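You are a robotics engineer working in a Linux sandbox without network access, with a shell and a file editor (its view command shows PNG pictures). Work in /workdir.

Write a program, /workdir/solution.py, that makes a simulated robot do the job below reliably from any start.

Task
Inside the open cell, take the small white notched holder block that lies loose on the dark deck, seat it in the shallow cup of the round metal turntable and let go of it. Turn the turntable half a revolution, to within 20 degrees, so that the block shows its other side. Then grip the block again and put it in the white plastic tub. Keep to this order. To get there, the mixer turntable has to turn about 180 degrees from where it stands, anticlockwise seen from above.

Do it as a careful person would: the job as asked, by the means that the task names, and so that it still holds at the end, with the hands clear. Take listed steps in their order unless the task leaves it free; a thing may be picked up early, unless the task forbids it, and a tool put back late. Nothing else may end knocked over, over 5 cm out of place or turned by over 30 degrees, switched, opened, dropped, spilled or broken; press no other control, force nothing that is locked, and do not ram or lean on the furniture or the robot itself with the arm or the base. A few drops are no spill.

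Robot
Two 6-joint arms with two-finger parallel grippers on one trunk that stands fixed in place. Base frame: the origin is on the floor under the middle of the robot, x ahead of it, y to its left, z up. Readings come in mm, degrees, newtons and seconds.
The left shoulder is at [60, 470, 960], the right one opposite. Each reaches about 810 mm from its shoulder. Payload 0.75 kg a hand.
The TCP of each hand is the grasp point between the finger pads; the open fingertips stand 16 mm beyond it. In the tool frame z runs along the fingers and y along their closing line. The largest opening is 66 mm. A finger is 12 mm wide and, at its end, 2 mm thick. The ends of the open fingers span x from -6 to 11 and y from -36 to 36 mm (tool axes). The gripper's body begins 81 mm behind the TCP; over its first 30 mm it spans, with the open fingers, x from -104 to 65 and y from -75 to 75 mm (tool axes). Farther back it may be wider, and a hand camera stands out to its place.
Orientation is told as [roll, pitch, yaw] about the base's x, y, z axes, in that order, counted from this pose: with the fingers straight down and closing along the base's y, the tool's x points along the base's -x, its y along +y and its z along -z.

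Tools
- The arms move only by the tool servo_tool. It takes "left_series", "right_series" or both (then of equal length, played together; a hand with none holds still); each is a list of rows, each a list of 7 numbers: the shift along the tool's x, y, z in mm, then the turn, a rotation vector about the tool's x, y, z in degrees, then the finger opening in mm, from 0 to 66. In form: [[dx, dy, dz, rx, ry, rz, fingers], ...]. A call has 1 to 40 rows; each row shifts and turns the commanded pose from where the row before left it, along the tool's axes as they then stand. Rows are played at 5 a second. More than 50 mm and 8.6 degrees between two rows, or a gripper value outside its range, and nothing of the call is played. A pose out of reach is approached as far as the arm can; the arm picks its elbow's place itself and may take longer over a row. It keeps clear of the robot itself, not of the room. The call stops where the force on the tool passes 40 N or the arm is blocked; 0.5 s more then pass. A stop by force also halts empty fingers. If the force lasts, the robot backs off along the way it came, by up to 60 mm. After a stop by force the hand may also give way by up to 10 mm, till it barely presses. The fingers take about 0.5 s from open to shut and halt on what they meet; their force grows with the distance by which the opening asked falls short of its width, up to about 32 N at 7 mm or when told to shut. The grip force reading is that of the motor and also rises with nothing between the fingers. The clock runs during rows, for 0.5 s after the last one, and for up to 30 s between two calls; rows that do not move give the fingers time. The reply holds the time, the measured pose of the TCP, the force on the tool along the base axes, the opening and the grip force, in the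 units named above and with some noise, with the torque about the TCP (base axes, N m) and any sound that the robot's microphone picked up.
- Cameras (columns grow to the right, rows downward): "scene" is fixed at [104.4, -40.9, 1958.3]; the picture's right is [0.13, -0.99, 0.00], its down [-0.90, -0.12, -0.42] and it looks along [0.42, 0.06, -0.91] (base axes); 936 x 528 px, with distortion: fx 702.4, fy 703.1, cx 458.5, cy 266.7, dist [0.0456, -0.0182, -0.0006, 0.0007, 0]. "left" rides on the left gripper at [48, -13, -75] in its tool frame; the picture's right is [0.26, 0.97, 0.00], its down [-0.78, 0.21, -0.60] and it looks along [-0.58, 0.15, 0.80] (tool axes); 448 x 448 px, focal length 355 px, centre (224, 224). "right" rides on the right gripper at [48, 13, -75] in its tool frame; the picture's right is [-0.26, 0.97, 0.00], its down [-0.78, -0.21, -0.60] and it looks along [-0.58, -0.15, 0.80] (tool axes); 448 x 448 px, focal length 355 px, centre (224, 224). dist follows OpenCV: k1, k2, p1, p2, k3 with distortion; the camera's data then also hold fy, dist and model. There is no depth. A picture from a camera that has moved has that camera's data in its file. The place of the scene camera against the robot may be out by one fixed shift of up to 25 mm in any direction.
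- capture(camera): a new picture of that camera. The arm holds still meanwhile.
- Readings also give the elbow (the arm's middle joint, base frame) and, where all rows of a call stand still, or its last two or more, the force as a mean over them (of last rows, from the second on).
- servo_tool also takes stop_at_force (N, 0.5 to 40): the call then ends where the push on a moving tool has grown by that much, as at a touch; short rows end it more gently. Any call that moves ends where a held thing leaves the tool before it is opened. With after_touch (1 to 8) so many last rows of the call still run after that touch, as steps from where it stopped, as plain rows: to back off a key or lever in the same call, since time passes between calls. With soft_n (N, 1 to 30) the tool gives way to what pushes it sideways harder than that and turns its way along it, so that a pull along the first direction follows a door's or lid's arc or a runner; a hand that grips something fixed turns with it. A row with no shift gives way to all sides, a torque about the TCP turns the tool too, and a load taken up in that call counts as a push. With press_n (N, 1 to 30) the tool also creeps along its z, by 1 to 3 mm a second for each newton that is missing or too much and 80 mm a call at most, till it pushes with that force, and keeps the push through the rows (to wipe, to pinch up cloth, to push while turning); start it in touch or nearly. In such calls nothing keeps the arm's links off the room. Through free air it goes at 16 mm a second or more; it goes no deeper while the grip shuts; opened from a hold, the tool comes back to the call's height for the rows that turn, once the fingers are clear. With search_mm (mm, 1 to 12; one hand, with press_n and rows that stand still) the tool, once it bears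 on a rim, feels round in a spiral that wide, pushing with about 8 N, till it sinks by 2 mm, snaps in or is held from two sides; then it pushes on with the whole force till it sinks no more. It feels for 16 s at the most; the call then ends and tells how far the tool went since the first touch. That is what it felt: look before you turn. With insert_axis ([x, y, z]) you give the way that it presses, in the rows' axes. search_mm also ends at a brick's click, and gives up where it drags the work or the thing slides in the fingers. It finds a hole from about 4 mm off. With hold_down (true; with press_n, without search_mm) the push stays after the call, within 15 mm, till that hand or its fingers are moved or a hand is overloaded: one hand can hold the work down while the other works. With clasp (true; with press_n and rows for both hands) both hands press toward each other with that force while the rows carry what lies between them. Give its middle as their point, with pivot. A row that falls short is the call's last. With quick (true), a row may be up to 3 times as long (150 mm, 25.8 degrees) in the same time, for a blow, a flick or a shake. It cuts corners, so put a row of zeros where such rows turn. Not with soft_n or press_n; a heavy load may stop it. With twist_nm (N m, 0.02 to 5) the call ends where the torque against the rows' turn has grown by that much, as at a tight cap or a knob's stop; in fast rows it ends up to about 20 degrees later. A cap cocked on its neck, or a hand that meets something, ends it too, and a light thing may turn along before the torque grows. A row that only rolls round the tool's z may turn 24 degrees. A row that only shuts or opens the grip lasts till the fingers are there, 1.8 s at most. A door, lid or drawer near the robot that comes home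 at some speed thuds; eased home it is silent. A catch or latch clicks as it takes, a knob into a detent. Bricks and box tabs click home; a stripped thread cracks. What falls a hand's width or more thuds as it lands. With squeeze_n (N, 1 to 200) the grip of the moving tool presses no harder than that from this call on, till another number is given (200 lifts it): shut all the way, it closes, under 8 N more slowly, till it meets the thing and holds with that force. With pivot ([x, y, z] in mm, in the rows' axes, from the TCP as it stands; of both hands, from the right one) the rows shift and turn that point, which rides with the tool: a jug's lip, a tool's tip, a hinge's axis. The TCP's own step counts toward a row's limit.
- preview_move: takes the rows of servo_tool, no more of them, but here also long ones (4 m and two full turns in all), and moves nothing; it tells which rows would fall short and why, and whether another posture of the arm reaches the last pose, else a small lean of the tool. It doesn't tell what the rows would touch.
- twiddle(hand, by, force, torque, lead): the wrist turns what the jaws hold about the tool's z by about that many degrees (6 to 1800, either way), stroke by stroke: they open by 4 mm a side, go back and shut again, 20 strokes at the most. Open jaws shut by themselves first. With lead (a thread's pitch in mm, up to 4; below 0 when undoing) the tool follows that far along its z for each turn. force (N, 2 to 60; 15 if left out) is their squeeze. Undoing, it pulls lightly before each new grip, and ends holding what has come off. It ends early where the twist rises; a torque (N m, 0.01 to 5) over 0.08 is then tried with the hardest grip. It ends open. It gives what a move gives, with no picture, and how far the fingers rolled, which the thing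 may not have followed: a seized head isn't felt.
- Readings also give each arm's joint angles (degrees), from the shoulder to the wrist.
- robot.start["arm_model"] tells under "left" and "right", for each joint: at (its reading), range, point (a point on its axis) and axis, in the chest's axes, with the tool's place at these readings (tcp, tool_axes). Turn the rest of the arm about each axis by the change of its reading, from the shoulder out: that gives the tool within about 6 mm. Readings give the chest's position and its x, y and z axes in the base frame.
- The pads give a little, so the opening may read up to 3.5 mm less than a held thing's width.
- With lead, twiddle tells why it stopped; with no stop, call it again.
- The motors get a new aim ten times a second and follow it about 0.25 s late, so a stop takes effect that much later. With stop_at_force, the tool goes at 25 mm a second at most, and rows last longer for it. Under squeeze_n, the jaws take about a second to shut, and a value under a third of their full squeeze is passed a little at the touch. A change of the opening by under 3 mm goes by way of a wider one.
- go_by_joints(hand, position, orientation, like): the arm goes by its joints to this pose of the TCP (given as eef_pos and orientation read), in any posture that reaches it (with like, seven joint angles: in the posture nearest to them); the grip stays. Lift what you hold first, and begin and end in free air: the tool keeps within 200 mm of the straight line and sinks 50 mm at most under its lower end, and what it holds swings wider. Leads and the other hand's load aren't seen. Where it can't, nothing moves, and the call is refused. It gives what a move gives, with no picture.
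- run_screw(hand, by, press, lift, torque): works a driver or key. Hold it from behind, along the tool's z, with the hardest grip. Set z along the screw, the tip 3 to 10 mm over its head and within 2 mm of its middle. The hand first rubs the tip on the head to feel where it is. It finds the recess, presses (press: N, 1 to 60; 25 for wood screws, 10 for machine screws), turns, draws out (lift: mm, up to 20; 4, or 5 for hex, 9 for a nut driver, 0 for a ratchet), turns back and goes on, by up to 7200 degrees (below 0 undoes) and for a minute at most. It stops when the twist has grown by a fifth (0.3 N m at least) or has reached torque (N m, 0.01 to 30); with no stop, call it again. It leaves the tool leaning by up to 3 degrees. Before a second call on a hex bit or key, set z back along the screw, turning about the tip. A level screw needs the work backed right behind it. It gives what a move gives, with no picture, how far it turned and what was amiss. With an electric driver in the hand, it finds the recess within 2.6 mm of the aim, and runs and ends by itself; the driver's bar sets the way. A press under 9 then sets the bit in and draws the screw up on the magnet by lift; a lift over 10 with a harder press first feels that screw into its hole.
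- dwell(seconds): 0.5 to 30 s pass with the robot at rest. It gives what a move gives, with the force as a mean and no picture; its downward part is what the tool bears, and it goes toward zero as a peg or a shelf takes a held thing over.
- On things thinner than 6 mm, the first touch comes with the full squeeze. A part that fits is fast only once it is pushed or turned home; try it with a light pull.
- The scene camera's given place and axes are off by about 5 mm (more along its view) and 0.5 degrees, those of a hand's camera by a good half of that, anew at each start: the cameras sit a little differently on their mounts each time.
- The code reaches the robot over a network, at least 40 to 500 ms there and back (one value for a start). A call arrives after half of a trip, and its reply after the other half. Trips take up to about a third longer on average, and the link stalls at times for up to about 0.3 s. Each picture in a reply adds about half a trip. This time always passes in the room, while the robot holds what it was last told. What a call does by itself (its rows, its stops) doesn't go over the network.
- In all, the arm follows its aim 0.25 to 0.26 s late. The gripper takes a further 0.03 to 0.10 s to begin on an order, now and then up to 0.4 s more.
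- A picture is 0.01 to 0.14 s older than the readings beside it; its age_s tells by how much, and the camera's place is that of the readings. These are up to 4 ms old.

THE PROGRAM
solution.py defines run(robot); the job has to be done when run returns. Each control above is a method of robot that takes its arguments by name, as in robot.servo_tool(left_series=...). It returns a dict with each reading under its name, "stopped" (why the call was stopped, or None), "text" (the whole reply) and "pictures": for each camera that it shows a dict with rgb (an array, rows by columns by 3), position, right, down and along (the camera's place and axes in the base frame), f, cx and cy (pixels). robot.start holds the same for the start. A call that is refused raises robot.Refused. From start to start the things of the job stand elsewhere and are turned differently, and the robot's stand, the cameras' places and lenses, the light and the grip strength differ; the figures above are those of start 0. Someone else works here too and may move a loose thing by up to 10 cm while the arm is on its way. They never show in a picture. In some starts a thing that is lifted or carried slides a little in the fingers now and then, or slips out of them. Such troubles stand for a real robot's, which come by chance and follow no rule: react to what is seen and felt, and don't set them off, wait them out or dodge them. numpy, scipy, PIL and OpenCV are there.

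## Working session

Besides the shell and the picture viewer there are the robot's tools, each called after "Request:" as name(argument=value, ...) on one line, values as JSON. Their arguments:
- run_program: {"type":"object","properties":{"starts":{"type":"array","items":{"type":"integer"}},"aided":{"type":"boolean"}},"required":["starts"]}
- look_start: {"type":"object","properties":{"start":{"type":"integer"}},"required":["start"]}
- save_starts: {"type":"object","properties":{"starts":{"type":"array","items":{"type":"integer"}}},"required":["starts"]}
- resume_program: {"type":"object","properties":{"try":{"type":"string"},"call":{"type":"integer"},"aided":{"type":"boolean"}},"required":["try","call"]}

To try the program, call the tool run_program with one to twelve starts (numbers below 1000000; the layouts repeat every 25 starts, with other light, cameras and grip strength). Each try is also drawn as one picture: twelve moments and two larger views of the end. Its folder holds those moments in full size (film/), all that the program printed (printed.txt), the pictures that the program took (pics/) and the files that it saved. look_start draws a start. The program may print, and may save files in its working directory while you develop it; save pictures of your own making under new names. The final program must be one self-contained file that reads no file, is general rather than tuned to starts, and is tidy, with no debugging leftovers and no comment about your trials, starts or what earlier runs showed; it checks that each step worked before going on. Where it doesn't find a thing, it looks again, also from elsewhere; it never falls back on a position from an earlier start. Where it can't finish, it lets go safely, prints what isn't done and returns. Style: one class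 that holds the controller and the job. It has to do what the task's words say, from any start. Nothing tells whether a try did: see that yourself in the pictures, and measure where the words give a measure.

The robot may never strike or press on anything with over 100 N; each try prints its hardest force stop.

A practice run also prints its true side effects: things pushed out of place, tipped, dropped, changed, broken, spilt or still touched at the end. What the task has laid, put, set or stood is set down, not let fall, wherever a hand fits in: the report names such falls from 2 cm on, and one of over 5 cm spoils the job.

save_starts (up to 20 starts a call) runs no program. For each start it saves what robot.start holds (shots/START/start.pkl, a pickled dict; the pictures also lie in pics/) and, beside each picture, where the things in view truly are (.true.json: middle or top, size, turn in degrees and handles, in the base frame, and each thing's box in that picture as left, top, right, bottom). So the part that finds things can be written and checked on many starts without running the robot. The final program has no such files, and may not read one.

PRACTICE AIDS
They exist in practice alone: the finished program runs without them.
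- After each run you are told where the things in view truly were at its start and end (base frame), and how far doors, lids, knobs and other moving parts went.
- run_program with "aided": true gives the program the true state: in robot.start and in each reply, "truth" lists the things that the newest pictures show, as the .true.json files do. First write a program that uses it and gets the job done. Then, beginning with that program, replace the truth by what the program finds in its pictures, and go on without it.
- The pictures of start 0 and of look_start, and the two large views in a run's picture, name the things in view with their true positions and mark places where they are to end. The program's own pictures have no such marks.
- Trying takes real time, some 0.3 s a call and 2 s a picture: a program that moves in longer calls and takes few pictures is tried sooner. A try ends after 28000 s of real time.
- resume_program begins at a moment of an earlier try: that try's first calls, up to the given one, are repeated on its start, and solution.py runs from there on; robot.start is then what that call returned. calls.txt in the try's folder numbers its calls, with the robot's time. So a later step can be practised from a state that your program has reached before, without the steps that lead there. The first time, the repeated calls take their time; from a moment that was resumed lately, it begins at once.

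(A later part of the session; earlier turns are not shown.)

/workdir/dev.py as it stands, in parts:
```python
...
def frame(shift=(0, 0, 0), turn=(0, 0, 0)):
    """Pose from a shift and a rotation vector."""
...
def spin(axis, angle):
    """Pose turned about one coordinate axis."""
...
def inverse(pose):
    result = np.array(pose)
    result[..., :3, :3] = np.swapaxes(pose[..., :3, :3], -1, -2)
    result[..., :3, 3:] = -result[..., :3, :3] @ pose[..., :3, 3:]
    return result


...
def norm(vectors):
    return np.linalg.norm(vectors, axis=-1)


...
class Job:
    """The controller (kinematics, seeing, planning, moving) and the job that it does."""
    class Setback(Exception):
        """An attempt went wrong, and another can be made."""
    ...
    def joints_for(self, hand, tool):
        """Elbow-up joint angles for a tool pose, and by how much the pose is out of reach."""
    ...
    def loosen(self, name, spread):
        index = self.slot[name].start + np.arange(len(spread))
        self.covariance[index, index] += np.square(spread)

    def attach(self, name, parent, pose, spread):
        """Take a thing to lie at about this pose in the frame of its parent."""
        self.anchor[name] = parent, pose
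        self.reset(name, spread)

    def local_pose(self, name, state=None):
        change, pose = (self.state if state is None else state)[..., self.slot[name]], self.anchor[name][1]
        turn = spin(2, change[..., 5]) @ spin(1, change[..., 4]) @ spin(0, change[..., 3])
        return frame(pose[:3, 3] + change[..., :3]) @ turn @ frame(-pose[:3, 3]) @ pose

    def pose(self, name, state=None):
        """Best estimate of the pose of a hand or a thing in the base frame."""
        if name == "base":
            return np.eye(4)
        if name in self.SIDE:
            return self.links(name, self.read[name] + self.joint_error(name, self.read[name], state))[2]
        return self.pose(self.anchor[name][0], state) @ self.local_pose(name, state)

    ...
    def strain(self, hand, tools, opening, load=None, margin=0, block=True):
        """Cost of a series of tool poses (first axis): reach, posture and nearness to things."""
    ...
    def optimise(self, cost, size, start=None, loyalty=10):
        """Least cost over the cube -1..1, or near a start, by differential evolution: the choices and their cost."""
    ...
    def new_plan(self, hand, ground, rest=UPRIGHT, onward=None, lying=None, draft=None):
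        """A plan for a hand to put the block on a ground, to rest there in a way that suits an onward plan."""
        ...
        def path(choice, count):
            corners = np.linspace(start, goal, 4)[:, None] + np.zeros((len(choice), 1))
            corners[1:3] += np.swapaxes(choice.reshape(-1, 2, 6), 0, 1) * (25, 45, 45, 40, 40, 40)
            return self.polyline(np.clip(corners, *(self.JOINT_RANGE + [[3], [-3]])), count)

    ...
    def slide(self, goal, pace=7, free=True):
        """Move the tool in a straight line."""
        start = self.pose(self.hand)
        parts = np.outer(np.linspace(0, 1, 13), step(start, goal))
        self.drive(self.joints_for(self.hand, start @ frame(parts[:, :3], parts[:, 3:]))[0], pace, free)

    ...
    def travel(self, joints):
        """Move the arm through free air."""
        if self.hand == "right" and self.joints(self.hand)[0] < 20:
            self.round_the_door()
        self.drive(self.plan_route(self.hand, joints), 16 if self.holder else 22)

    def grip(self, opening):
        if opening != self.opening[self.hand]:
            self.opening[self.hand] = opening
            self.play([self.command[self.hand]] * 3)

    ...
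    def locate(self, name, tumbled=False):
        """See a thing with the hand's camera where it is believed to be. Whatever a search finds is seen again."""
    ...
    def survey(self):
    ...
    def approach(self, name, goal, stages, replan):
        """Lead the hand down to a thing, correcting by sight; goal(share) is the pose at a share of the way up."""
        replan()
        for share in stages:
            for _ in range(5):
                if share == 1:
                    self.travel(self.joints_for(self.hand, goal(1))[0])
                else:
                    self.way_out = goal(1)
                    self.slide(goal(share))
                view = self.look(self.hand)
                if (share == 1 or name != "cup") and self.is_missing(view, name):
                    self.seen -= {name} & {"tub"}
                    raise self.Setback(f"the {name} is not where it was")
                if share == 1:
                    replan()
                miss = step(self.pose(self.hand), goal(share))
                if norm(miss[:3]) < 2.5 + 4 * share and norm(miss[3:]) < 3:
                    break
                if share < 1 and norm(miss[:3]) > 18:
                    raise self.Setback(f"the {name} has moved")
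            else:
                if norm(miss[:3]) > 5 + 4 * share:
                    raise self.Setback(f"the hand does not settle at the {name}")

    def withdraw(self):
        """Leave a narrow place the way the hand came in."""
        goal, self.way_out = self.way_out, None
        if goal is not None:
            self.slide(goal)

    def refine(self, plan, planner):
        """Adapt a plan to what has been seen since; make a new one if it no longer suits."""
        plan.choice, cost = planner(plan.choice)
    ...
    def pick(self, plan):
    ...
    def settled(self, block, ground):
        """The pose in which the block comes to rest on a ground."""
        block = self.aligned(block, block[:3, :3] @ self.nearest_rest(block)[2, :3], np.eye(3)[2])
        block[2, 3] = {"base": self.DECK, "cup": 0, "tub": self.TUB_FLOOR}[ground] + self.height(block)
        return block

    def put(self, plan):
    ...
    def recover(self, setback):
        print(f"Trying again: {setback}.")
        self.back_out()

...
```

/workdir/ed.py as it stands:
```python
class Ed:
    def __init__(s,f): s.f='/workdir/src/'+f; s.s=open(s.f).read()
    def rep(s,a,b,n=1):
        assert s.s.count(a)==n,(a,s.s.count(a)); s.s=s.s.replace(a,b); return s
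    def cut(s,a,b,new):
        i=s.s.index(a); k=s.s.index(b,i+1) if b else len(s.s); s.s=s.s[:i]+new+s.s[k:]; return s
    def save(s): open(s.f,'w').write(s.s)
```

```bash
cd /workdir && for r in 012_start32 012_start33 011_start29; do echo == $r; grep -v "grip\|plan_put" runs/$r/log.txt | grep -B3 -A9 "RECOVER the block has slipped" | cut -c1-190; done
```

```text
== 012_start32
   55 #15   look left | block 0.92/0.7/2 | block@base [435.9 157.3 915.1] yaw 41 tilt 0 missed []
   57 #17   look left | block 0.89/0.5/0 | block@left [23.3 -0.1 11.7] yaw -0 tilt 178 missed []
   60 #18   STOP stopped in row 12 (left hand): the held thing left the tool; the commanded pose is now the measured one
   60 #18 RECOVER the block has slipped out of the fingers
   63 #20 LOCATE block True
   66 #21   drive l 22 q [ 37.  19.  65. -11.  91. -99.] dq [-0.  -1.  -0.3  0.1 -0.1 -0.2] d [-0.3  0.   9.7] at [ 461.  220. 1056.] F [-2.  3. -3.] w 66.0
   66 #22   look left | block 0.95/1.0/3 cup 0.94/0.5/1 | block@base [434.7 156.4 914.6] yaw 42 tilt 0 missed []
   66 #22   plan_transfer ('left', 'cup', array([0., 0., 1.]), '') cost 2.2 [-100   44   -2    0   56  100  -53  -36  -28    0    0  -66  100] 2s
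   66 #22   plan_transfer ('right', 'cup', array([0., 0., 1.]), '') cost 12.5 [-56 -23 -88   0  44  94   8  55  23   0   0 -85 -90] 2s
   66 #22 PICK ('left', 'cup', 2)
   66 #22   plan_transfer ('left', 'cup', array([0., 0., 1.]), '') cost 2.2 [-100   44   -2    0   56  100  -53  -36  -28    0    0  -66  100] 0s
   73 #23   drive l 22 q [ 43.  26.  65.  -1.  89. -94.] dq [-0.1 -0.1  0.1  0.1  0.4  0.1] d [-0.8  1.7  0.8] at [416. 141. 996.] F [-11.  11.  -9.] w 66.0
   73 #24   look left | block 0.97/0.6/2 cup 0.96/0.1/0 | block@base [434.8 156.3 915.1] yaw 42 tilt 1 missed []
--
  352 #114   look right | block 0.91/1.0/3 | block@base [363.4 -61.1 914.4] yaw 153 tilt 0 missed []
  354 #116   look right | block 0.95/0.8/0 | block@right [-15.6   0.   10.7] yaw 1 tilt 179 missed []
  357 #117   STOP stopped in row 13 (right hand): the held thing left the tool; the commanded pose is now the measured one
  357 #117 RECOVER the block has slipped out of the fingers
  360 #119 LOCATE block True
  363 #120   drive r 22 q [58. 24. 59.  8. 88. 85.] dq [-0.  -0.6 -0.4 -0.   0.1  0.3] d [ 0.3 -0.3  7.7] at [ 300.  -25. 1052.] F [6. 6. 2.] w 66.0
  363 #121   look right | tub 0.95/0.6/0 |  missed ['block']
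  363 #121   search block (True,) block 0.96/1.0/2 block@base [354.  -53.5 917.4] yaw 149 tilt 3 23s
  388 #122   drive r 22 q [60. 24. 60. 10. 88. 86.] dq [ 0.1 -0.3 -0.  -0.2 -0.1  0.2] d [-0.3 -0.   3.1] at [ 281.  -17. 1051.] F [ 6. 10.  4.] w 66.0
  388 #123   look right | block 0.99/1.0/1 tub 0.97/0.5/0 | block@base [354.  -53.6 917.5] yaw 149 tilt 4 missed []
  388 #123   plan_transfer ('left', 'tub', array([0., 0., 1.]), '') cost 18.4 [  86 -100   38    3   46   29  -22  -61    2   59  -16  -48  -29] 10s
  388 #123   plan_transfer ('right', 'tub', array([0., 0., 1.]), '') cost 7.3 [  71   86   -4    7   55 -100   32   -4   49  -27    9  -66   88] 11s
  388 #123 PICK ('right', 'tub', 7)
== 012_start33
   46 #12   look left | block 0.89/0.7/2 | block@base [397.6 254.8 915.2] yaw 45 tilt 0 missed []
   48 #14   look left | block 0.98/0.5/0 | block@left [22.1 -0.2 11.3] yaw -0 tilt 178 missed []
   52 #15   STOP stopped in row 13 (left hand): the held thing left the tool; the commanded pose is now the measured one
   52 #15 RECOVER the block has slipped out of the fingers
   55 #17 LOCATE block True
   59 #18   drive l 22 q [  29.    0.   92.  -12.   81. -102.] dq [-0.2 -1.   0.2  0.4 -0.4 -0.2] d [-1.1  0.3  5.1] at [ 415.  318. 1053.] F [ 8. -4.  4.] w 65.7
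   59 #19   look left | block 0.99/1.0/13 | block@base [395.7 253.  914.8] yaw 43 tilt 0 missed []
   59 #19   plan_transfer ('left', 'cup', array([0., 0., 1.]), '') cost 2.2 [  91 -100    3    0   57   99  -36  -12   74    0    0  -95  100] 2s
   59 #19   plan_transfer ('right', 'cup', array([0., 0., 1.]), '') cost 63.7 [ -41  -48  -94  -87 -100   51   54  -74   14   -1    0  -82  -87] 2s
   59 #19 PICK ('left', 'cup', 2)
   59 #19   plan_transfer ('left', 'cup', array([0., 0., 1.]), '') cost 2.2 [  91 -100    3    0   57   99  -36  -12   74    0    0  -95  100] 0s
   70 #20   drive l 22 q [29. 11. 89.  2. 81. 72.] dq [ 0.1  0.2 -0.1 -0.1  0.3  0.1] d [-0.5  0.1 -1.1] at [414. 271. 994.] F [-4.  1. -2.] w 65.7
   70 #21   look left | block 0.97/0.6/3 | block@base [395.7 253.  915.1] yaw 43 tilt 0 missed []
== 011_start29
   63 #13   look left | block 0.93/0.7/1 cup 0.75/0.1/1 | block@base [380.4 222.4 915.3] yaw -6 tilt 0 missed []
   66 #15   look left | block 0.94/0.5/0 | block@left [23.   0.1 13.1] yaw -179 tilt 178 missed []
   70 #16   STOP stopped in row 13 (left hand): the held thing left the tool; the commanded pose is now the measured one
   70 #16 RECOVER the block has slipped out of the fingers
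   75 #18 LOCATE block True
   78 #19   drive l 22 q [41.  6. 85.  8. 97. 32.] dq [-0.1 -1.   0.4  0.  -0.5 -0.2] d [-0.5  1.2  4.2] at [ 316.  212. 1052.] F [-2.  0. -3.] w 66.0
   78 #20   look left | cup 0.96/0.6/0 |  missed ['block']
   78 #20   search block (True,) block 0.94/1.0/1 block@base [397.1 215.8 915.2] yaw 170 tilt 0 18s
  100 #21   drive l 22 q [41.  7. 85.  8. 97. 32.] dq [ 0.2  0.3 -0.1  0.1 -0.   0.1] d [-0.4 -1.6 -1.4] at [ 316.  208. 1043.] F [-3.  3. -4.] w 66.0
  100 #22   look left | block 1.00/1.0/0 cup 0.96/0.5/0 | block@base [397.  215.6 915.2] yaw 170 tilt 0 missed []
  100 #22   plan_transfer ('left', 'cup', array([0., 0., 1.]), '') cost 2.2 [ 51 -44   4  -1  57  24  26  31  72  -1   0 -88  96] 3s
  100 #22   plan_transfer ('right', 'cup', array([0., 0., 1.]), '') cost 638.0 [  88   11   91  100 -100   32   79  -98 -100   51   57  -80   99] 3s
  100 #22 PICK ('left', 'cup', 2)
--
  125 #28   look left | block 0.93/0.7/3 | block@base [396.8 215.8 915.1] yaw 170 tilt 0 missed []
  128 #30   look left | block 0.94/0.5/0 | block@left [22.5 -0.  13.3] yaw -180 tilt 177 missed []
  132 #31   STOP stopped in row 14 (left hand): the held thing left the tool; the commanded pose is now the measured one
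  132 #31 RECOVER the block has slipped out of the fingers
  137 #33 LOCATE block True
  140 #34   drive l 22 q [  32.    4.   87.   -5.   70. -147.] dq [-0.3 -0.9 -0.2  0.  -0.4 -0.1] d [1.3 1.6 8.7] at [ 449.  250. 1060.] F [ 4. -2.  2.] w 65.6
  140 #35   look left | cup 0.94/0.4/1 |  missed ['block']
  140 #35   search block (True,) block 0.97/1.0/1 block@base [369.4 219.5 914. ] yaw 170 tilt 1 3s
  147 #36   drive l 22 q [  33.    4.   88.   -3.   75. -149.] dq [-0.   0.2  0.2  0.3  0.3 -0.3] d [-1.6  0.2 -2.8] at [ 424.  247. 1047.] F [-6.  3. -6.] w 65.6
  147 #37   look left | block 0.95/1.0/0 cup 0.96/0.2/0 | block@base [369.5 219.6 913.9] yaw 170 tilt 1 missed []
  147 #37   plan_transfer ('left', 'cup', array([0., 0., 1.]), '') cost 2.3 [-77  38  -4   2  56  45 -81  -6 -28   2   0 -63  90] 3s
  147 #37   plan_transfer ('right', 'cup', array([0., 0., 1.]), '') cost 623.8 [  21   30   91  100 -100   33   -7   50 -100   51   58  -80  -89] 3s
  147 #37 PICK ('left', 'cup', 2)
```

```bash
cd /workdir && cat > /tmp/e4.py <<'E'
import sys; sys.path.insert(0,'/workdir')
from ed import Ed
e=Ed('g_job.py')
e.rep('''                if share < 1 and norm(miss[:3]) > 18:
                    raise self.Setback(f"the {name} has moved")
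''','''                if share < 1 and (norm(miss[:3]) > 18 or norm(miss[3:]) > 7):
                    raise self.Setback(f"the way to the {name} has changed")
''')
e.rep('''        if goal is not None:
            self.slide(goal)
''','''        if goal is not None:
            if norm((inverse(self.pose("tub")) @ self.pose(self.hand))[:2, 3]) < 180:  # the hand may have brushed it
                self.loosen("tub", (2.5, 2.5, 0, 0, 0, 1.5))
            self.slide(goal)
''')
e.save()
E
python3 /tmp/e4.py && python3 mk.py dev && cat > pre_tail.py <<'E'

_run0 = Job.run
def _prelude(self):
    self.survey(); self.survey = lambda: None
    kind = int(abs(self.pose("tub")[1, 3])) % 2 if KIND is None else KIND
    print("prelude", kind)
    if kind == 0:
        for rest in (self.ON_END, self.UPSIDE_DOWN):
            for _ in range(4):
                try:
                    if not self.holder:
                        self.grip(self.OPEN); self.locate("block", True)
                        plan = self.new_plan("left", "base", rest); self.pick(plan)
                    self.put(plan); break
                except self.Setback as s: self.recover(s)
    else:
        for _ in range(4):
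            try:
                self.grip(self.OPEN); self.locate("block", True)
                plan = self.new_plan("left", "base"); self.pick(plan); break
            except self.Setback as s: self.recover(s)
        load = self.local_pose("block"); c = self.pose("cup")[:3, 3]
        def tools(ch): return frame(np.stack([c[0] - 120 + 30 * ch[..., 0], 100 + 90 * ch[..., 1], 975 + 45 * ch[..., 2]], -1)) @ spin(2, 180 * ch[..., 3]) @ spin(0, np.where(ch[..., 4] > 0, 58, -58)) @ inverse(load)
        ch, cost = self.optimise(lambda ch: self.strain("left", tools(ch)[None], 66, load, 4) + 10 * ch[:, 2], 5)
        print("drop", cost, tools(ch)[:3, 3].round())
        self.travel(self.joints_for("left", tools(ch))[0])
        self.attach("block", "base", self.settled(self.pose("block"), "base"), np.ones(6)); self.holder = None
        self.grip(self.OPEN)
    self.locate("block", True)
    print("lies", self.local_pose("block")[2, :3].round(2), self.pose("block")[:3, 3].round())
def _run(self):
    _prelude(self); _run0(self)
Job.run = _run
KIND = None
E
cat dev.py pre_tail.py > solution.py
```

```text
(no output)
```

Request:
run_program(starts=[28,30,31,36])

```text
start 28: the program ran to its end; ended at 332 s after 102 calls; force stops 0; side effects: none; picture: runs/013_start28/film.png
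truly, at the start (base frame, mm): large syringe holder middle [433.0, 266.0, 916.0], turned 75.0 degrees; mixer cup top [542.0, 184.0, 936.0], turned -90.0 degrees; mixer turntable middle [543.0, 184.0, 934.0], turned to -0.0 degrees (shut 0.0, open 360.0); plastic tub middle [450.0, -14.0, 944.0], turned 42.0 degrees; folded wipe middle [462.0, -659.0, 1087.0], its own corners [[424.0, -609.0, 1085.0], [422.0, -611.0, 1086.0], [422.0, -613.0, 1086.0], [425.0, -611.0, 1087.0]], 27% lying open; bottle holder middle [495.0, -662.0, 1270.0], turned -90.0 degrees; loading door middle [314.0, -836.0, 1422.0], turned to 0.0 degrees (shut 0.0, open 100.0); loading door lock middle [329.0, -353.0, 1294.0], turned to 90.0 degrees (shut 0.0, open 90.0); loading door handle middle [297.0, -352.0, 1370.0], turned to 0.0 degrees (shut 0.0, open 90.0)
truly, at the end (base frame, mm): large syringe holder middle [462.0, -6.0, 920.0], turned 132.0 degrees; mixer turntable middle [543.0, 184.0, 934.0], turned to 181.4 degrees (shut 0.0, open 360.0); plastic tub middle [450.0, -14.0, 944.0], turned 42.0 degrees; folded wipe middle [462.0, -659.0, 1087.0], its own corners [[424.0, -609.0, 1085.0], [422.0, -611.0, 1086.0], [422.0, -613.0, 1086.0], [425.0, -611.0, 1087.0]], 27% lying open; bottle holder middle [495.0, -662.0, 1270.0], turned -90.0 degrees; loading door middle [314.0, -836.0, 1422.0], turned to 0.0 degrees (shut 0.0, open 100.0); loading door lock middle [329.0, -353.0, 1294.0], turned to 90.0 degrees (shut 0.0, open 90.0); loading door handle middle [297.0, -352.0, 1370.0], turned to 0.0 degrees (shut 0.0, open 90.0)
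truly, parts that move: mixer turntable turns from 0 (shut) to 360 (open) degrees: -0 at the start, -0 to 181.4 on the way, 181.4 at the end; loading door turns from 0 (shut) to 100 (open) degrees: 0 at the start, 0 to 0 on the way, 0 at the end; loading door lock turns from 0 (shut) to 90 (open) degrees: 90 at the start, 90 to 90 on the way, 90 at the end; loading door handle turns from 0 (shut) to 90 (open) degrees: 0 at the start, 0 to 0 on the way, 0 at the end
prelude 1
drop -4.853358958001804 [405. 173. 952.]
lies [-0. -0.  1.] [408. 205. 915.]
Done: find the turntable and the tub.
Done: seat the block in the cup.
The turntable has turned by 90 degrees.
The turntable has turned by 181 degrees.
Done: turn the turntable by half a revolution.
Done: put the block in the tub.
t=332 calls=103 cpu=109

start 30: the program ran to its end; ended at 461 s after 148 calls; force stops 0; side effects: none; picture: runs/013_start30/film.png
truly, at the start (base frame, mm): large syringe holder middle [488.0, 234.0, 916.0], turned 173.0 degrees; mixer cup top [592.0, 184.0, 936.0], turned -90.0 degrees; mixer turntable middle [593.0, 184.0, 934.0], turned to -0.0 degrees (shut 0.0, open 360.0); plastic tub middle [456.0, -25.0, 944.0], turned 58.0 degrees; folded wipe middle [512.0, -659.0, 1087.0], its own corners [[474.0, -609.0, 1085.0], [472.0, -611.0, 1086.0], [472.0, -613.0, 1086.0], [475.0, -611.0, 1087.0]], 27% lying open; loading door lock middle [379.0, -353.0, 1294.0], turned to 90.0 degrees (shut 0.0, open 90.0); loading door middle [364.0, -836.0, 1422.0], turned to 0.0 degrees (shut 0.0, open 100.0)
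truly, at the end (base frame, mm): large syringe holder middle [466.0, -18.0, 933.0], turned -40.0 degrees; mixer cup top [592.0, 184.0, 936.0], turned 89.0 degrees; mixer turntable middle [593.0, 184.0, 934.0], turned to 179.0 degrees (shut 0.0, open 360.0); plastic tub middle [456.0, -25.0, 944.0], turned 58.0 degrees; folded wipe middle [512.0, -659.0, 1087.0], its own corners [[474.0, -609.0, 1085.0], [472.0, -611.0, 1086.0], [472.0, -613.0, 1086.0], [475.0, -611.0, 1087.0]], 27% lying open; loading door lock middle [379.0, -353.0, 1294.0], turned to 90.0 degrees (shut 0.0, open 90.0); loading door middle [364.0, -836.0, 1422.0], turned to 0.0 degrees (shut 0.0, open 100.0)
truly, parts that move: mixer turntable turns from 0 (shut) to 360 (open) degrees: -0 at the start, -0 to 179 on the way, 179 at the end; loading door lock turns from 0 (shut) to 90 (open) degrees: 90 at the start, 90 to 90 on the way, 90 at the end; loading door turns from 0 (shut) to 100 (open) degrees: 0 at the start, 0 to 0 on the way, 0 at the end; loading door handle turns from 0 (shut) to 90 (open) degrees: 0 at the start, 0 to 0 on the way, 0 at the end
prelude 0
lies [ 0.  0. -1.] [422.  88. 915.]
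Done: find the turntable and the tub.
Done: seat the block in the cup.
The turntable has turned by 91 degrees.
The turntable has turned by 178 degrees.
Done: turn the turntable by half a revolution.
Done: put the block in the tub.
t=461 calls=149 cpu=151

start 31: the program ran to its end; ended at 497 s after 150 calls; force stops 0; side effects: none; picture: runs/013_start31/film.png
truly, at the start (base frame, mm): large syringe holder middle [463.0, 197.0, 916.0], turned -108.0 degrees; mixer cup top [592.0, 184.0, 936.0], turned -90.0 degrees; mixer turntable middle [593.0, 184.0, 934.0], turned to -0.0 degrees (shut 0.0, open 360.0); plastic tub middle [462.0, -63.0, 944.0], turned 92.0 degrees; folded wipe middle [512.0, -659.0, 1087.0], its own corners [[474.0, -609.0, 1085.0], [472.0, -611.0, 1086.0], [472.0, -613.0, 1086.0], [475.0, -611.0, 1087.0]], 27% lying open; loading door lock middle [379.0, -353.0, 1294.0], turned to 90.0 degrees (shut 0.0, open 90.0); loading door middle [364.0, -836.0, 1422.0], turned to 0.0 degrees (shut 0.0, open 100.0); loading door handle middle [347.0, -352.0, 1370.0], turned to 0.0 degrees (shut 0.0, open 90.0)
truly, at the end (base frame, mm): large syringe holder middle [463.0, -36.0, 933.0], turned 126.0 degrees; mixer cup top [592.0, 184.0, 936.0], turned 88.0 degrees; mixer turntable middle [593.0, 184.0, 934.0], turned to 177.9 degrees (shut 0.0, open 360.0); plastic tub middle [462.0, -63.0, 944.0], turned 92.0 degrees; folded wipe middle [512.0, -659.0, 1087.0], its own corners [[474.0, -609.0, 1085.0], [472.0, -611.0, 1086.0], [472.0, -613.0, 1086.0], [475.0, -611.0, 1087.0]], 27% lying open; loading door lock middle [379.0, -353.0, 1294.0], turned to 90.0 degrees (shut 0.0, open 90.0); loading door middle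 [364.0, -836.0, 1422.0], turned to 0.0 degrees (shut 0.0, open 100.0); loading door handle middle [347.0, -352.0, 1370.0], turned to 0.0 degrees (shut 0.0, open 90.0)
truly, parts that move: mixer turntable turns from 0 (shut) to 360 (open) degrees: -0 at the start, -0.4 to 177.9 on the way, 177.9 at the end; loading door lock turns from 0 (shut) to 90 (open) degrees: 90 at the start, 90 to 90 on the way, 90 at the end; loading door turns from 0 (shut) to 100 (open) degrees: 0 at the start, 0 to 0 on the way, 0 at the end; loading door handle turns from 0 (shut) to 90 (open) degrees: 0 at the start, 0 to 0 on the way, 0 at the end
prelude 0
lies [ 0.  0. -1.] [412. 174. 916.]
Done: find the turntable and the tub.
Done: seat the block in the cup.
The turntable has turned by 92 degrees.
The turntable has turned by 179 degrees.
Done: turn the turntable by half a revolution.
Done: put the block in the tub.
t=496 calls=151 cpu=163

start 36: the program ran to its end; ended at 391 s after 127 calls; force stops 0; side effects: none; picture: runs/013_start36/film.png
truly, at the start (base frame, mm): large syringe holder middle [458.0, 409.0, 916.0], turned 29.0 degrees; mixer cup top [592.0, 184.0, 936.0], turned -90.0 degrees; mixer turntable middle [593.0, 184.0, 934.0], turned to -0.0 degrees (shut 0.0, open 360.0); plastic tub middle [551.0, -111.0, 944.0], turned -117.0 degrees; folded wipe middle [512.0, -659.0, 1087.0], its own corners [[474.0, -609.0, 1085.0], [472.0, -611.0, 1086.0], [472.0, -613.0, 1086.0], [475.0, -611.0, 1087.0]], 27% lying open; loading door lock middle [379.0, -353.0, 1294.0], turned to 90.0 degrees (shut 0.0, open 90.0); loading door middle [364.0, -836.0, 1422.0], turned to 0.0 degrees (shut 0.0, open 100.0); loading door handle middle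 [347.0, -352.0, 1370.0], turned to 0.0 degrees (shut 0.0, open 90.0)
truly, at the end (base frame, mm): large syringe holder middle [563.0, -97.0, 920.0], turned -17.0 degrees; mixer cup top [592.0, 184.0, 936.0], turned 90.0 degrees; mixer turntable middle [593.0, 184.0, 934.0], turned to 180.6 degrees (shut 0.0, open 360.0); plastic tub middle [551.0, -111.0, 944.0], turned -116.0 degrees; loading door lock middle [379.0, -353.0, 1294.0], turned to 90.0 degrees (shut 0.0, open 90.0); loading door handle middle [347.0, -352.0, 1370.0], turned to 0.0 degrees (shut 0.0, open 90.0)
truly, parts that move: mixer turntable turns from 0 (shut) to 360 (open) degrees: -0 at the start, -2.2 to 180.8 on the way, 180.6 at the end; loading door lock turns from 0 (shut) to 90 (open) degrees: 90 at the start, 90 to 90 on the way, 90 at the end; loading door turns from 0 (shut) to 100 (open) degrees: 0 at the start, 0 to 0 on the way, 0 at the end; loading door handle turns from 0 (shut) to 90 (open) degrees: 0 at the start, 0 to 0 on the way, 0 at the end
prelude 1
drop -4.515921989971255 [422. 193. 953.]
lies [0. 0. 1.] [455. 200. 914.]
Done: find the turntable and the tub.
Done: seat the block in the cup.
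The turntable has turned by 84 degrees.
The turntable has turned by 178 degrees.
Done: turn the turntable by half a revolution.
Done: put the block in the tub.
t=391 calls=128 cpu=124
```

```bash
cd /workdir && sed -i 's/58, -58/78, -78/; s/^KIND = None/KIND = 1/' pre_tail.py && cat dev.py pre_tail.py > solution.py
```

```text
(no output)
```

Request:
run_program(starts=[28,27,34])

```text
start 28: the program ran to its end; ended at 1908 s after 215 calls; force stops 0; side effects: none; picture: runs/014_start28/film.png
truly, at the start (base frame, mm): large syringe holder middle [433.0, 266.0, 916.0], turned 75.0 degrees; mixer cup top [542.0, 184.0, 936.0], turned -90.0 degrees; mixer turntable middle [543.0, 184.0, 934.0], turned to -0.0 degrees (shut 0.0, open 360.0); plastic tub middle [450.0, -14.0, 944.0], turned 42.0 degrees; folded wipe middle [462.0, -659.0, 1087.0], its own corners [[424.0, -609.0, 1085.0], [422.0, -611.0, 1086.0], [422.0, -613.0, 1086.0], [425.0, -611.0, 1087.0]], 27% lying open; bottle holder middle [495.0, -662.0, 1270.0], turned -90.0 degrees; loading door middle [314.0, -836.0, 1422.0], turned to 0.0 degrees (shut 0.0, open 100.0); loading door lock middle [329.0, -353.0, 1294.0], turned to 90.0 degrees (shut 0.0, open 90.0); loading door handle middle [297.0, -352.0, 1370.0], turned to 0.0 degrees (shut 0.0, open 90.0)
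truly, at the end (base frame, mm): large syringe holder middle [457.0, -8.0, 920.0], turned 138.0 degrees; mixer turntable middle [543.0, 184.0, 934.0], turned to 179.9 degrees (shut 0.0, open 360.0); plastic tub middle [450.0, -14.0, 944.0], turned 42.0 degrees; folded wipe middle [462.0, -659.0, 1087.0], its own corners [[424.0, -609.0, 1085.0], [422.0, -611.0, 1086.0], [422.0, -613.0, 1086.0], [425.0, -611.0, 1087.0]], 27% lying open; bottle holder middle [495.0, -662.0, 1270.0], turned -90.0 degrees; loading door middle [314.0, -836.0, 1422.0], turned to 0.0 degrees (shut 0.0, open 100.0); loading door lock middle [329.0, -353.0, 1294.0], turned to 90.0 degrees (shut 0.0, open 90.0); loading door handle middle [297.0, -352.0, 1370.0], turned to 0.0 degrees (shut 0.0, open 90.0)
truly, parts that move: mixer turntable turns from 0 (shut) to 360 (open) degrees: -0 at the start, -0.2 to 179.9 on the way, 179.9 at the end; loading door turns from 0 (shut) to 100 (open) degrees: 0 at the start, 0 to 0 on the way, 0 at the end; loading door lock turns from 0 (shut) to 90 (open) degrees: 90 at the start, 90 to 90 on the way, 90 at the end; loading door handle turns from 0 (shut) to 90 (open) degrees: 0 at the start, 0 to 0 on the way, 0 at the end; plunger pusher slides from 0 (shut) to 99 (open) mm: -0 at the start, -0 to -0 on the way, -0 at the end; pink needle syringe plunger slides from 0 (shut) to 90 (open) mm: 40 at the start, 40 to 40 on the way, 40 at the end; doser jaw slides from 0 (shut) to 8 (open) mm: 0 at the start, 0 to 0 on the way, 0 at the end; syringe doser turns from -21 (shut) to 0 (open) degrees: -21 at the start, -21 to -21 on the way, -21 at the end
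prelude 1
Trying again: the block is not where it was.
drop 0.7721880548052522 [379. 184. 972.]
lies [0. 0. 1.] [433. 211. 916.]
Done: find the turntable and the tub.
Done: seat the block in the cup.
The turntable has turned by 89 degrees.
The turntable has turned by 179 degrees.
Done: turn the turntable by half a revolution.
Done: put the block in the tub.
t=1908 calls=216 cpu=1672

start 27: the program ran to its end; ended at 430 s after 130 calls; force stops 0; side effects: none; picture: runs/014_start27/film.png
truly, at the start (base frame, mm): large syringe holder middle [437.0, 194.0, 916.0], turned 55.0 degrees; mixer cup top [592.0, 184.0, 936.0], turned -90.0 degrees; mixer turntable middle [593.0, 184.0, 934.0], turned to -0.0 degrees (shut 0.0, open 360.0); plastic tub middle [570.0, -161.0, 944.0], turned 161.0 degrees; folded wipe middle [512.0, -659.0, 1087.0], its own corners [[474.0, -609.0, 1085.0], [472.0, -611.0, 1086.0], [472.0, -613.0, 1086.0], [475.0, -611.0, 1087.0]], 27% lying open; loading door middle [364.0, -836.0, 1422.0], turned to 0.0 degrees (shut 0.0, open 100.0)
truly, at the end (base frame, mm): large syringe holder middle [543.0, -150.0, 933.0], turned -166.0 degrees; mixer cup top [592.0, 184.0, 936.0], turned 86.0 degrees; mixer turntable middle [593.0, 184.0, 934.0], turned to 176.5 degrees (shut 0.0, open 360.0); plastic tub middle [570.0, -161.0, 944.0], turned 161.0 degrees
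truly, parts that move: mixer turntable turns from 0 (shut) to 360 (open) degrees: -0 at the start, -0 to 176.5 on the way, 176.5 at the end; loading door turns from 0 (shut) to 100 (open) degrees: 0 at the start, 0 to 0 on the way, 0 at the end
prelude 1
drop 0.8744711955456637 [418. 189. 972.]
lies [0. 0. 1.] [484. 224. 914.]
Done: find the turntable and the tub.
Done: seat the block in the cup.
The turntable has turned by 86 degrees.
The turntable has turned by 174 degrees.
Done: turn the turntable by half a revolution.
Done: put the block in the tub.
t=430 calls=131 cpu=139

start 34: the program ran to its end; ended at 382 s after 128 calls; force stops 0; side effects: none; picture: runs/014_start34/film.png
truly, at the start (base frame, mm): large syringe holder middle [414.0, 172.0, 916.0], turned -63.0 degrees; mixer cup top [592.0, 134.0, 936.0], turned -90.0 degrees; mixer turntable middle [593.0, 134.0, 934.0], turned to -0.0 degrees (shut 0.0, open 360.0); plastic tub middle [484.0, -105.0, 944.0], turned 63.0 degrees; folded wipe middle [512.0, -709.0, 1087.0], its own corners [[474.0, -659.0, 1085.0], [472.0, -661.0, 1086.0], [472.0, -663.0, 1086.0], [475.0, -661.0, 1087.0]], 27% lying open; loading door lock middle [379.0, -403.0, 1294.0], turned to 90.0 degrees (shut 0.0, open 90.0); loading door handle middle [347.0, -402.0, 1370.0], turned to 0.0 degrees (shut 0.0, open 90.0); loading door middle [364.0, -886.0, 1422.0], turned to 0.0 degrees (shut 0.0, open 100.0)
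truly, at the end (base frame, mm): large syringe holder middle [491.0, -102.0, 920.0], turned 158.0 degrees; mixer cup top [592.0, 134.0, 936.0], turned 91.0 degrees; mixer turntable middle [593.0, 134.0, 934.0], turned to 180.9 degrees (shut 0.0, open 360.0); plastic tub middle [484.0, -105.0, 944.0], turned 63.0 degrees; loading door lock middle [379.0, -403.0, 1294.0], turned to 90.0 degrees (shut 0.0, open 90.0); loading door handle middle [347.0, -402.0, 1370.0], turned to 0.0 degrees (shut 0.0, open 90.0)
truly, parts that move: mixer turntable turns from 0 (shut) to 360 (open) degrees: -0 at the start, -1 to 180.9 on the way, 180.9 at the end; loading door lock turns from 0 (shut) to 90 (open) degrees: 90 at the start, 90 to 90 on the way, 90 at the end; loading door handle turns from 0 (shut) to 90 (open) degrees: 0 at the start, 0 to 0 on the way, 0 at the end; loading door turns from 0 (shut) to 100 (open) degrees: 0 at the start, 0 to 0 on the way, 0 at the end
prelude 1
drop 0.6547785291959827 [417. 186. 971.]
lies [0. 0. 1.] [464. 230. 917.]
Done: find the turntable and the tub.
Done: seat the block in the cup.
The turntable has turned by 89 degrees.
The turntable has turned by 181 degrees.
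Done: turn the turntable by half a revolution.
Done: put the block in the tub.
t=382 calls=129 cpu=106
```

View /workdir/runs/013_start30/film.png

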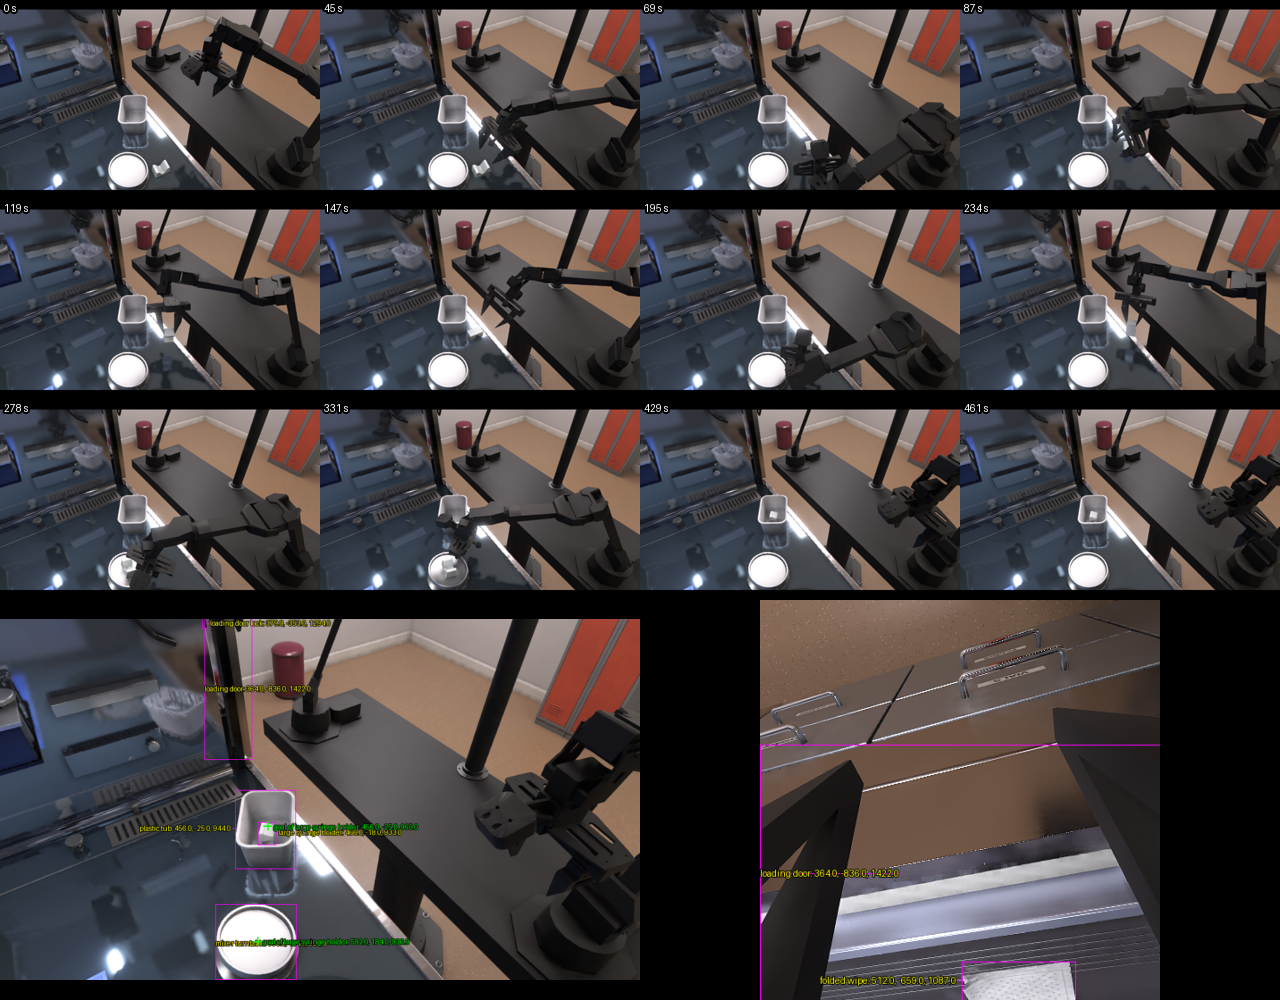

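```bash
cd /workdir; grep -v "grip\|plan_put\|drive" runs/014_start28/log.txt | sed -n '1,140p' | cut -c1-170
```

```text
    0 #0   look left | fingers 0.85/0.9/5 |  missed []
    0 #0   search cup () cup 0.94/1.0/1 cup@base [546.9 188.7 931.9] yaw 0 tilt 13 0s
    0 #0   search block () block 0.99/1.0/0 block@base [435.6 269.4 915.6] yaw 76 tilt 0 5s
    0 #0   search tub () NONE 3s
    0 #0   look scene | block 1.00/0.8/0 cup 0.76/0.6/1 | block@base [434.3 266.8 915.6] yaw 75 tilt 0 missed []
    0 #0   search tub () tub 0.87/0.6/1 tub@base [451.6 -13.6 900. ] yaw 43 tilt 0 6s
    0 #0 LOCATE cup
   18 #2   look left | block 0.96/0.2/1 cup 0.83/1.0/1 | block@base [437.7 268.2 915.4] yaw 75 tilt 0 missed []
   18 #2 LOCATE tub
   23 #4   look left | cup 1.00/0.5/0 tub 0.99/1.0/3 |  missed []
   23 #4 LOCATE block True
   28 #6   look left | block 0.98/1.0/1 cup 0.86/0.3/1 fingers 0.94/0.9/0 | block@base [438.2 267.8 915.3] yaw 75 tilt 0 missed []
   28 #6   plan_transfer ('left', 'base', array([0., 0., 1.]), '') cost 2.1 [ 39  22   0   0  57 100 -93  71  74   0   0 -91 -76] 7s
   28 #6 PICK ('left', 'base', 2)
   28 #6   plan_transfer ('left', 'base', array([0., 0., 1.]), '') cost 2.1 [ 39  22   0   0  57 100 -93  71  74   0   0 -91 -76] 1s
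   44 #8   look left | cup 0.96/0.3/2 tub 0.53/0.1/1 |  missed ['block']
   44 #8 RECOVER the block is not where it was
   44 #8 LOCATE block True
   47 #10   look left | cup 0.98/0.4/0 tub 0.62/0.1/1 |  missed ['block']
   47 #10   search block (True,) block 0.98/1.0/1 block@base [399.9 305.9 916.2] yaw 70 tilt 2 4s
   54 #12   look left | block 1.00/1.0/0 cup 0.94/0.2/2 | block@base [399.7 305.9 915.9] yaw 70 tilt 2 missed []
   54 #12   plan_transfer ('left', 'base', array([0., 0., 1.]), '') cost 2.1 [-56 -45   0   0  58 100 -48  81 -24   0   0 -74  18] 7s
   54 #12 PICK ('left', 'base', 2)
   54 #12   plan_transfer ('left', 'base', array([0., 0., 1.]), '') cost 2.1 [-56 -45   0   0  58 100 -48  81 -24   0   0 -74  18] 1s
   70 #14   look left | block 0.99/1.0/3 | block@base [399.5 305.6 915.4] yaw 70 tilt 1 missed []
   70 #14   plan_transfer ('left', 'base', array([0., 0., 1.]), '') cost 2.1 [-56 -45   0   0  58 100 -48  81 -24   0   0 -74  18] 1s
   74 #16   look left | block 0.93/1.0/1 | block@base [399.4 305.5 915.2] yaw 70 tilt 0 missed []
   78 #18   look left | block 0.95/1.0/1 | block@base [399.4 305.6 915. ] yaw 70 tilt 0 missed []
   80 #20   look left | block 0.97/0.7/0 | block@left [-15.6  -0.1  11.1] yaw -180 tilt 179 missed []
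   93 #23 LOCATE block True
   97 #25   look left | cup 0.98/0.3/1 tub 0.82/0.1/5 |  missed ['block']
   97 #25   search block (True,) block 0.98/1.0/0 block@base [433.1 211.3 916.1] yaw 98 tilt 2 3s
  104 #27   look left | block 0.88/1.0/1 cup 0.98/0.7/3 | block@base [433.  211.4 915.6] yaw 98 tilt 2 missed []
  104 #27 DELIVER cup
  104 #27 LOCATE block False
  106 #29   look left | block 0.90/1.0/0 cup 0.99/0.6/0 | block@base [433.  211.4 915.5] yaw 98 tilt 1 missed []
  106 #29   plan_transfer ('left', 'cup', array([0., 0., 1.]), '') cost 2.2 [  92  -66    0    0   57  100  -91    5   43    0    0 -100   73] 2s
  106 #29   plan_transfer ('right', 'cup', array([0., 0., 1.]), '') cost 687.8 [-19 -53 -96  96 -79  29  -8  60  37 -65 -55 -70 -54] 2s
  106 #29 PICK ('left', 'cup', 2)
  106 #29   plan_transfer ('left', 'cup', array([0., 0., 1.]), '') cost 2.2 [  92  -66    0    0   57  100  -91    5   43    0    0 -100   73] 1s
  119 #31   look left | block 0.98/0.5/2 | block@base [433.3 211.3 915.6] yaw 98 tilt 0 missed []
  119 #31   plan_transfer ('left', 'cup', array([0., 0., 1.]), '') cost 2.1 [  92  -66    0    0   57  100  -91    5   43    0    0 -100   73] 1s
  124 #33   look left | block 1.00/0.6/2 | block@base [433.2 211.3 915.5] yaw 98 tilt 0 missed []
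  127 #35   look left | block 0.89/0.7/1 | block@base [433.1 211.3 915.5] yaw 98 tilt 0 missed []
  130 #37   look left | block 0.89/0.7/2 | block@base [433.  211.4 915.4] yaw 98 tilt 0 missed []
  132 #39   look left | block 0.90/0.4/1 | block@left [23.6 -0.3 10.1] yaw 179 tilt 180 missed []
  136 #40 PUT ('left', 'cup', 2)
  136 #41   look left | block 0.92/0.4/0 | block@left [23.6 -0.3 10.1] yaw 179 tilt 180 missed []
  140 #43   look left | block 0.88/0.4/0 cup 0.72/0.2/3 | block@left [23.6 -0.4 10.2] yaw 179 tilt 180 missed []
  144 #45   look left | block 0.85/0.4/0 cup 0.87/0.3/0 | block@left [23.6 -0.4 10.2] yaw 179 tilt 180 missed []
  154 #49 LOCATE block True
  157 #51   look left | block 0.94/1.0/1 cup 0.88/1.0/1 | block@cup [ 2.2 -0.4 16.1] yaw 77 tilt 0 missed []
  157 #51 USE left
  157 #51 STROKE 90.0
  157 #51   plan_stroke 90.0 cost 3.3 [-26  54   9   0  49] 1s
  160 #52   plan_stroke 90.0 cost 3.3 [-26  54   9   0  49] 0s
  172 #55   look left | block 0.70/0.6/2 cup 0.79/0.2/0 | block@cup [ 2.3 -0.3 15.7] yaw 77 tilt 0 missed []
  172 #55   plan_stroke 90.0 cost 3.3 [-26  54   9   0  49] 0s
  176 #57   look left | cup 0.78/0.2/0 |  missed ['block']
  178 #59   look left | cup 0.83/0.2/0 |  missed ['block']
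  196 #64 LOCATE block
  199 #66   look left | block 0.82/1.0/1 cup 0.93/1.0/1 tub 0.84/0.4/29 | block@cup [ 1.2  1.1 15.9] yaw 166 tilt 0 missed []
  199 #66 USE left
  199 #66 STROKE 90.6524995844187
  199 #66   plan_stroke 90.6524995844187 cost 3.3 [-26  82   9   0  11] 1s
  202 #67   plan_stroke 90.6524995844187 cost 3.3 [-26  82   9   0  11] 0s
  206 #69   look left | block 0.60/0.4/2 cup 0.76/0.2/1 | block@cup [ 1.1  1.  15.9] yaw 166 tilt 0 missed []
  206 #69   plan_stroke 90.6524995844187 cost 3.3 [-26  82   9   0  11] 0s
  210 #71   look left | block 1.00/0.1/5 cup 0.78/0.2/0 | block@cup [ 1.1  1.  16.1] yaw 166 tilt 0 missed []
  213 #73   look left | cup 0.82/0.2/0 |  missed []
  215 #75   look left | cup 0.83/0.2/1 |  missed []
  233 #80 LOCATE block
  236 #82   look left | block 0.65/1.0/2 cup 0.92/1.0/1 tub 0.88/0.4/6 | block@cup [-2.  -2.2 15.6] yaw -104 tilt 0 missed []
  236 #82 DELIVER tub
  236 #82 LOCATE block False
  239 #84   look left | block 0.60/1.0/1 cup 0.90/1.0/0 tub 0.84/0.4/3 | block@cup [-1.9 -2.3 15.3] yaw -104 tilt 0 missed []
  239 #84   plan_transfer ('left', 'tub', array([0., 0., 1.]), '') cost 9.5 [ 84 -60 -18   0  39 100  19  12  -1  13  11 -85 -43] 8s
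  239 #84   plan_transfer ('right', 'tub', array([0., 0., 1.]), '') cost 394.5 [  66  -95  100  -72 -100  -78    0   12   11  -13   -8  -67   95] 8s
  239 #84 PICK ('left', 'tub', 10)
  239 #84   plan_transfer ('left', 'tub', array([0., 0., 1.]), '') cost 9.5 [ 84 -60 -18   0  39 100  19  12  -1  13  11 -85 -43] 1s
  258 #86   look left | block 0.86/0.7/9 cup 0.83/0.6/1 tub 0.94/0.9/2 | block@cup [-2.   0.7 17.1] yaw -103 tilt 0 missed []
  258 #86   plan_transfer ('left', 'tub', array([0., 0., 1.]), '') cost 9.4 [ 84 -60 -18   0  39 100  19  12  -1  13  11 -85 -43] 1s
  263 #88   look left | block 0.93/0.7/2 cup 0.82/0.5/0 tub 0.86/0.7/1 | block@cup [-2.1  0.8 17.4] yaw -103 tilt 1 missed []
  267 #90   look left | block 0.84/0.6/3 cup 0.83/0.2/1 tub 0.76/0.4/1 | block@cup [-2.1  0.8 17.5] yaw -103 tilt 1 missed []
  269 #92   look left | block 0.87/0.4/1 cup 0.91/0.2/2 tub 0.85/0.3/0 | block@left [24.1 -0.5  8.8] yaw 179 tilt 170 missed []
  274 #93 PUT ('left', 'tub', 10)
  274 #94   look left | block 0.76/0.4/0 cup 0.84/0.3/0 tub 0.94/0.5/1 | block@left [24.1 -0.4  8.8] yaw 179 tilt 170 missed []
  282 #96   look left | block 0.96/0.4/0 tub 1.00/0.3/1 | block@left [24.  -0.4  8.7] yaw 179 tilt 170 missed []
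  287 #98   look left | block 0.96/0.4/0 tub 1.00/0.1/0 | block@left [24.1 -0.4  8.7] yaw 179 tilt 170 missed []
  301 #103   look left | tub 0.97/0.4/1 |  missed []
  301 #103 PARK
  308 #105   look scene | cup 0.96/0.5/0 tub 0.92/1.0/0 |  missed []
  308 #105   search block (True,) block 0.74/1.0/1 block@cup [-28.4 -24.9  16. ] yaw 163 tilt 178 40s
  308 #105 LOCATE block True
  343 #107   look left | cup 0.88/1.0/1 tub 1.00/0.1/1 |  missed ['block']
  343 #107   search block (True,) NONE 18s
  343 #108   look scene | cup 0.87/0.5/0 tub 0.93/1.0/0 |  missed []
  343 #108   search block (True,) block 0.83/0.5/0 block@cup [-40.2 -19.1  15.9] yaw 150 tilt 1 32s
  393 #110   look left | cup 0.85/0.9/0 tub 1.00/0.1/0 |  missed ['block']
  393 #110   search block (True,) NONE 17s
  393 #111   look scene | cup 0.84/0.5/0 tub 0.92/1.0/0 |  missed []
  393 #111   search block (True,) block 0.84/0.7/0 block@cup [-43.3 -15.6  15.7] yaw 139 tilt 0 31s
  443 #113   look left | cup 0.86/0.9/0 tub 0.91/0.1/0 |  missed ['block']
  443 #113   search block (True,) NONE 21s
  443 #114   look scene | cup 0.85/0.4/0 tub 0.92/1.0/0 |  missed []
  443 #114   search block (True,) block 0.91/0.5/4 block@cup [ 5.4 37.6 15.7] yaw 83 tilt 170 38s
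  497 #116   look left | cup 0.79/0.8/0 |  missed ['block']
  497 #116   search block (True,) NONE 19s
  497 #117   look scene | cup 0.84/0.5/0 tub 0.92/1.0/0 |  missed []
  497 #117   search block (True,) NONE 41s
  549 #119   look left | cup 0.91/1.0/0 tub 0.97/0.9/0 |  missed []
  549 #119   search block (True,) block 0.98/0.6/0 block@tub [ 9.1  1.1 19. ] yaw 95 tilt 1 35s
  583 #121   look left | block 1.00/0.6/2 tub 0.96/0.8/0 | block@tub [ 9.  -0.6 16.7] yaw 96 tilt 1 missed []
  583 #121 PARK
  590 #123   look scene | cup 0.95/0.5/0 tub 0.92/1.0/0 |  missed []
  590 #123   search block (True,) block 0.80/1.0/0 block@cup [-27.7 -25.1  16. ] yaw 163 tilt 178 39s
  590 #123 LOCATE block True
  625 #125   look left | cup 0.85/1.0/0 tub 1.00/0.1/0 |  missed ['block']
  625 #125   search block (True,) NONE 21s
  625 #126   look scene | cup 0.83/0.5/0 tub 0.92/1.0/0 |  missed []
  625 #126   search block (True,) NONE 31s
  679 #128   look left | cup 0.88/0.7/0 tub 0.99/0.8/0 |  missed []
  679 #128   search block (True,) block 0.90/0.6/1 block@tub [ 9.4 -0.3 17.3] yaw 94 tilt 3 29s
  711 #130   look left | block 0.99/0.7/5 cup 1.00/0.1/1 tub 0.99/0.9/1 | block@tub [ 8.9 -0.9 16.4] yaw 95 tilt 1 missed []
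  711 #130 PARK
  717 #132   look scene | cup 0.96/0.5/0 tub 0.92/1.0/0 |  missed []
  717 #132   search block (True,) block 0.79/0.8/0 block@cup [  7.3 -25.6  15.6] yaw 16 tilt 177 40s
  717 #132 LOCATE block True
  752 #134   look left | cup 0.77/0.8/1 tub 0.98/0.3/1 |  missed ['block']
  752 #134   search block (True,) NONE 20s
  752 #135   look scene | cup 0.79/0.5/0 tub 0.92/1.0/0 |  missed []
  752 #135   search block (True,) block 0.77/0.8/2 block@cup [-24.6 -29.6  14.8] yaw 63 tilt 7 33s
  804 #137   look left | cup 0.83/0.9/0 tub 1.00/0.3/0 |  missed ['block']
  804 #137   search block (True,) NONE 18s
  804 #138   look scene | cup 0.77/0.4/0 tub 0.92/1.0/0 |  missed []
  804 #138   search block (True,) block 0.87/0.7/2 block@cup [-41.6 -15.7  15.9] yaw 152 tilt 6 35s
  855 #140   look left | cup 0.82/0.9/0 tub 0.97/0.2/0 |  missed ['block']
  855 #140   search block (True,) NONE 18s
  855 #141   look scene | cup 0.80/0.4/0 tub 0.92/1.0/0 |  missed []
  855 #141   search block (True,) NONE 32s
```

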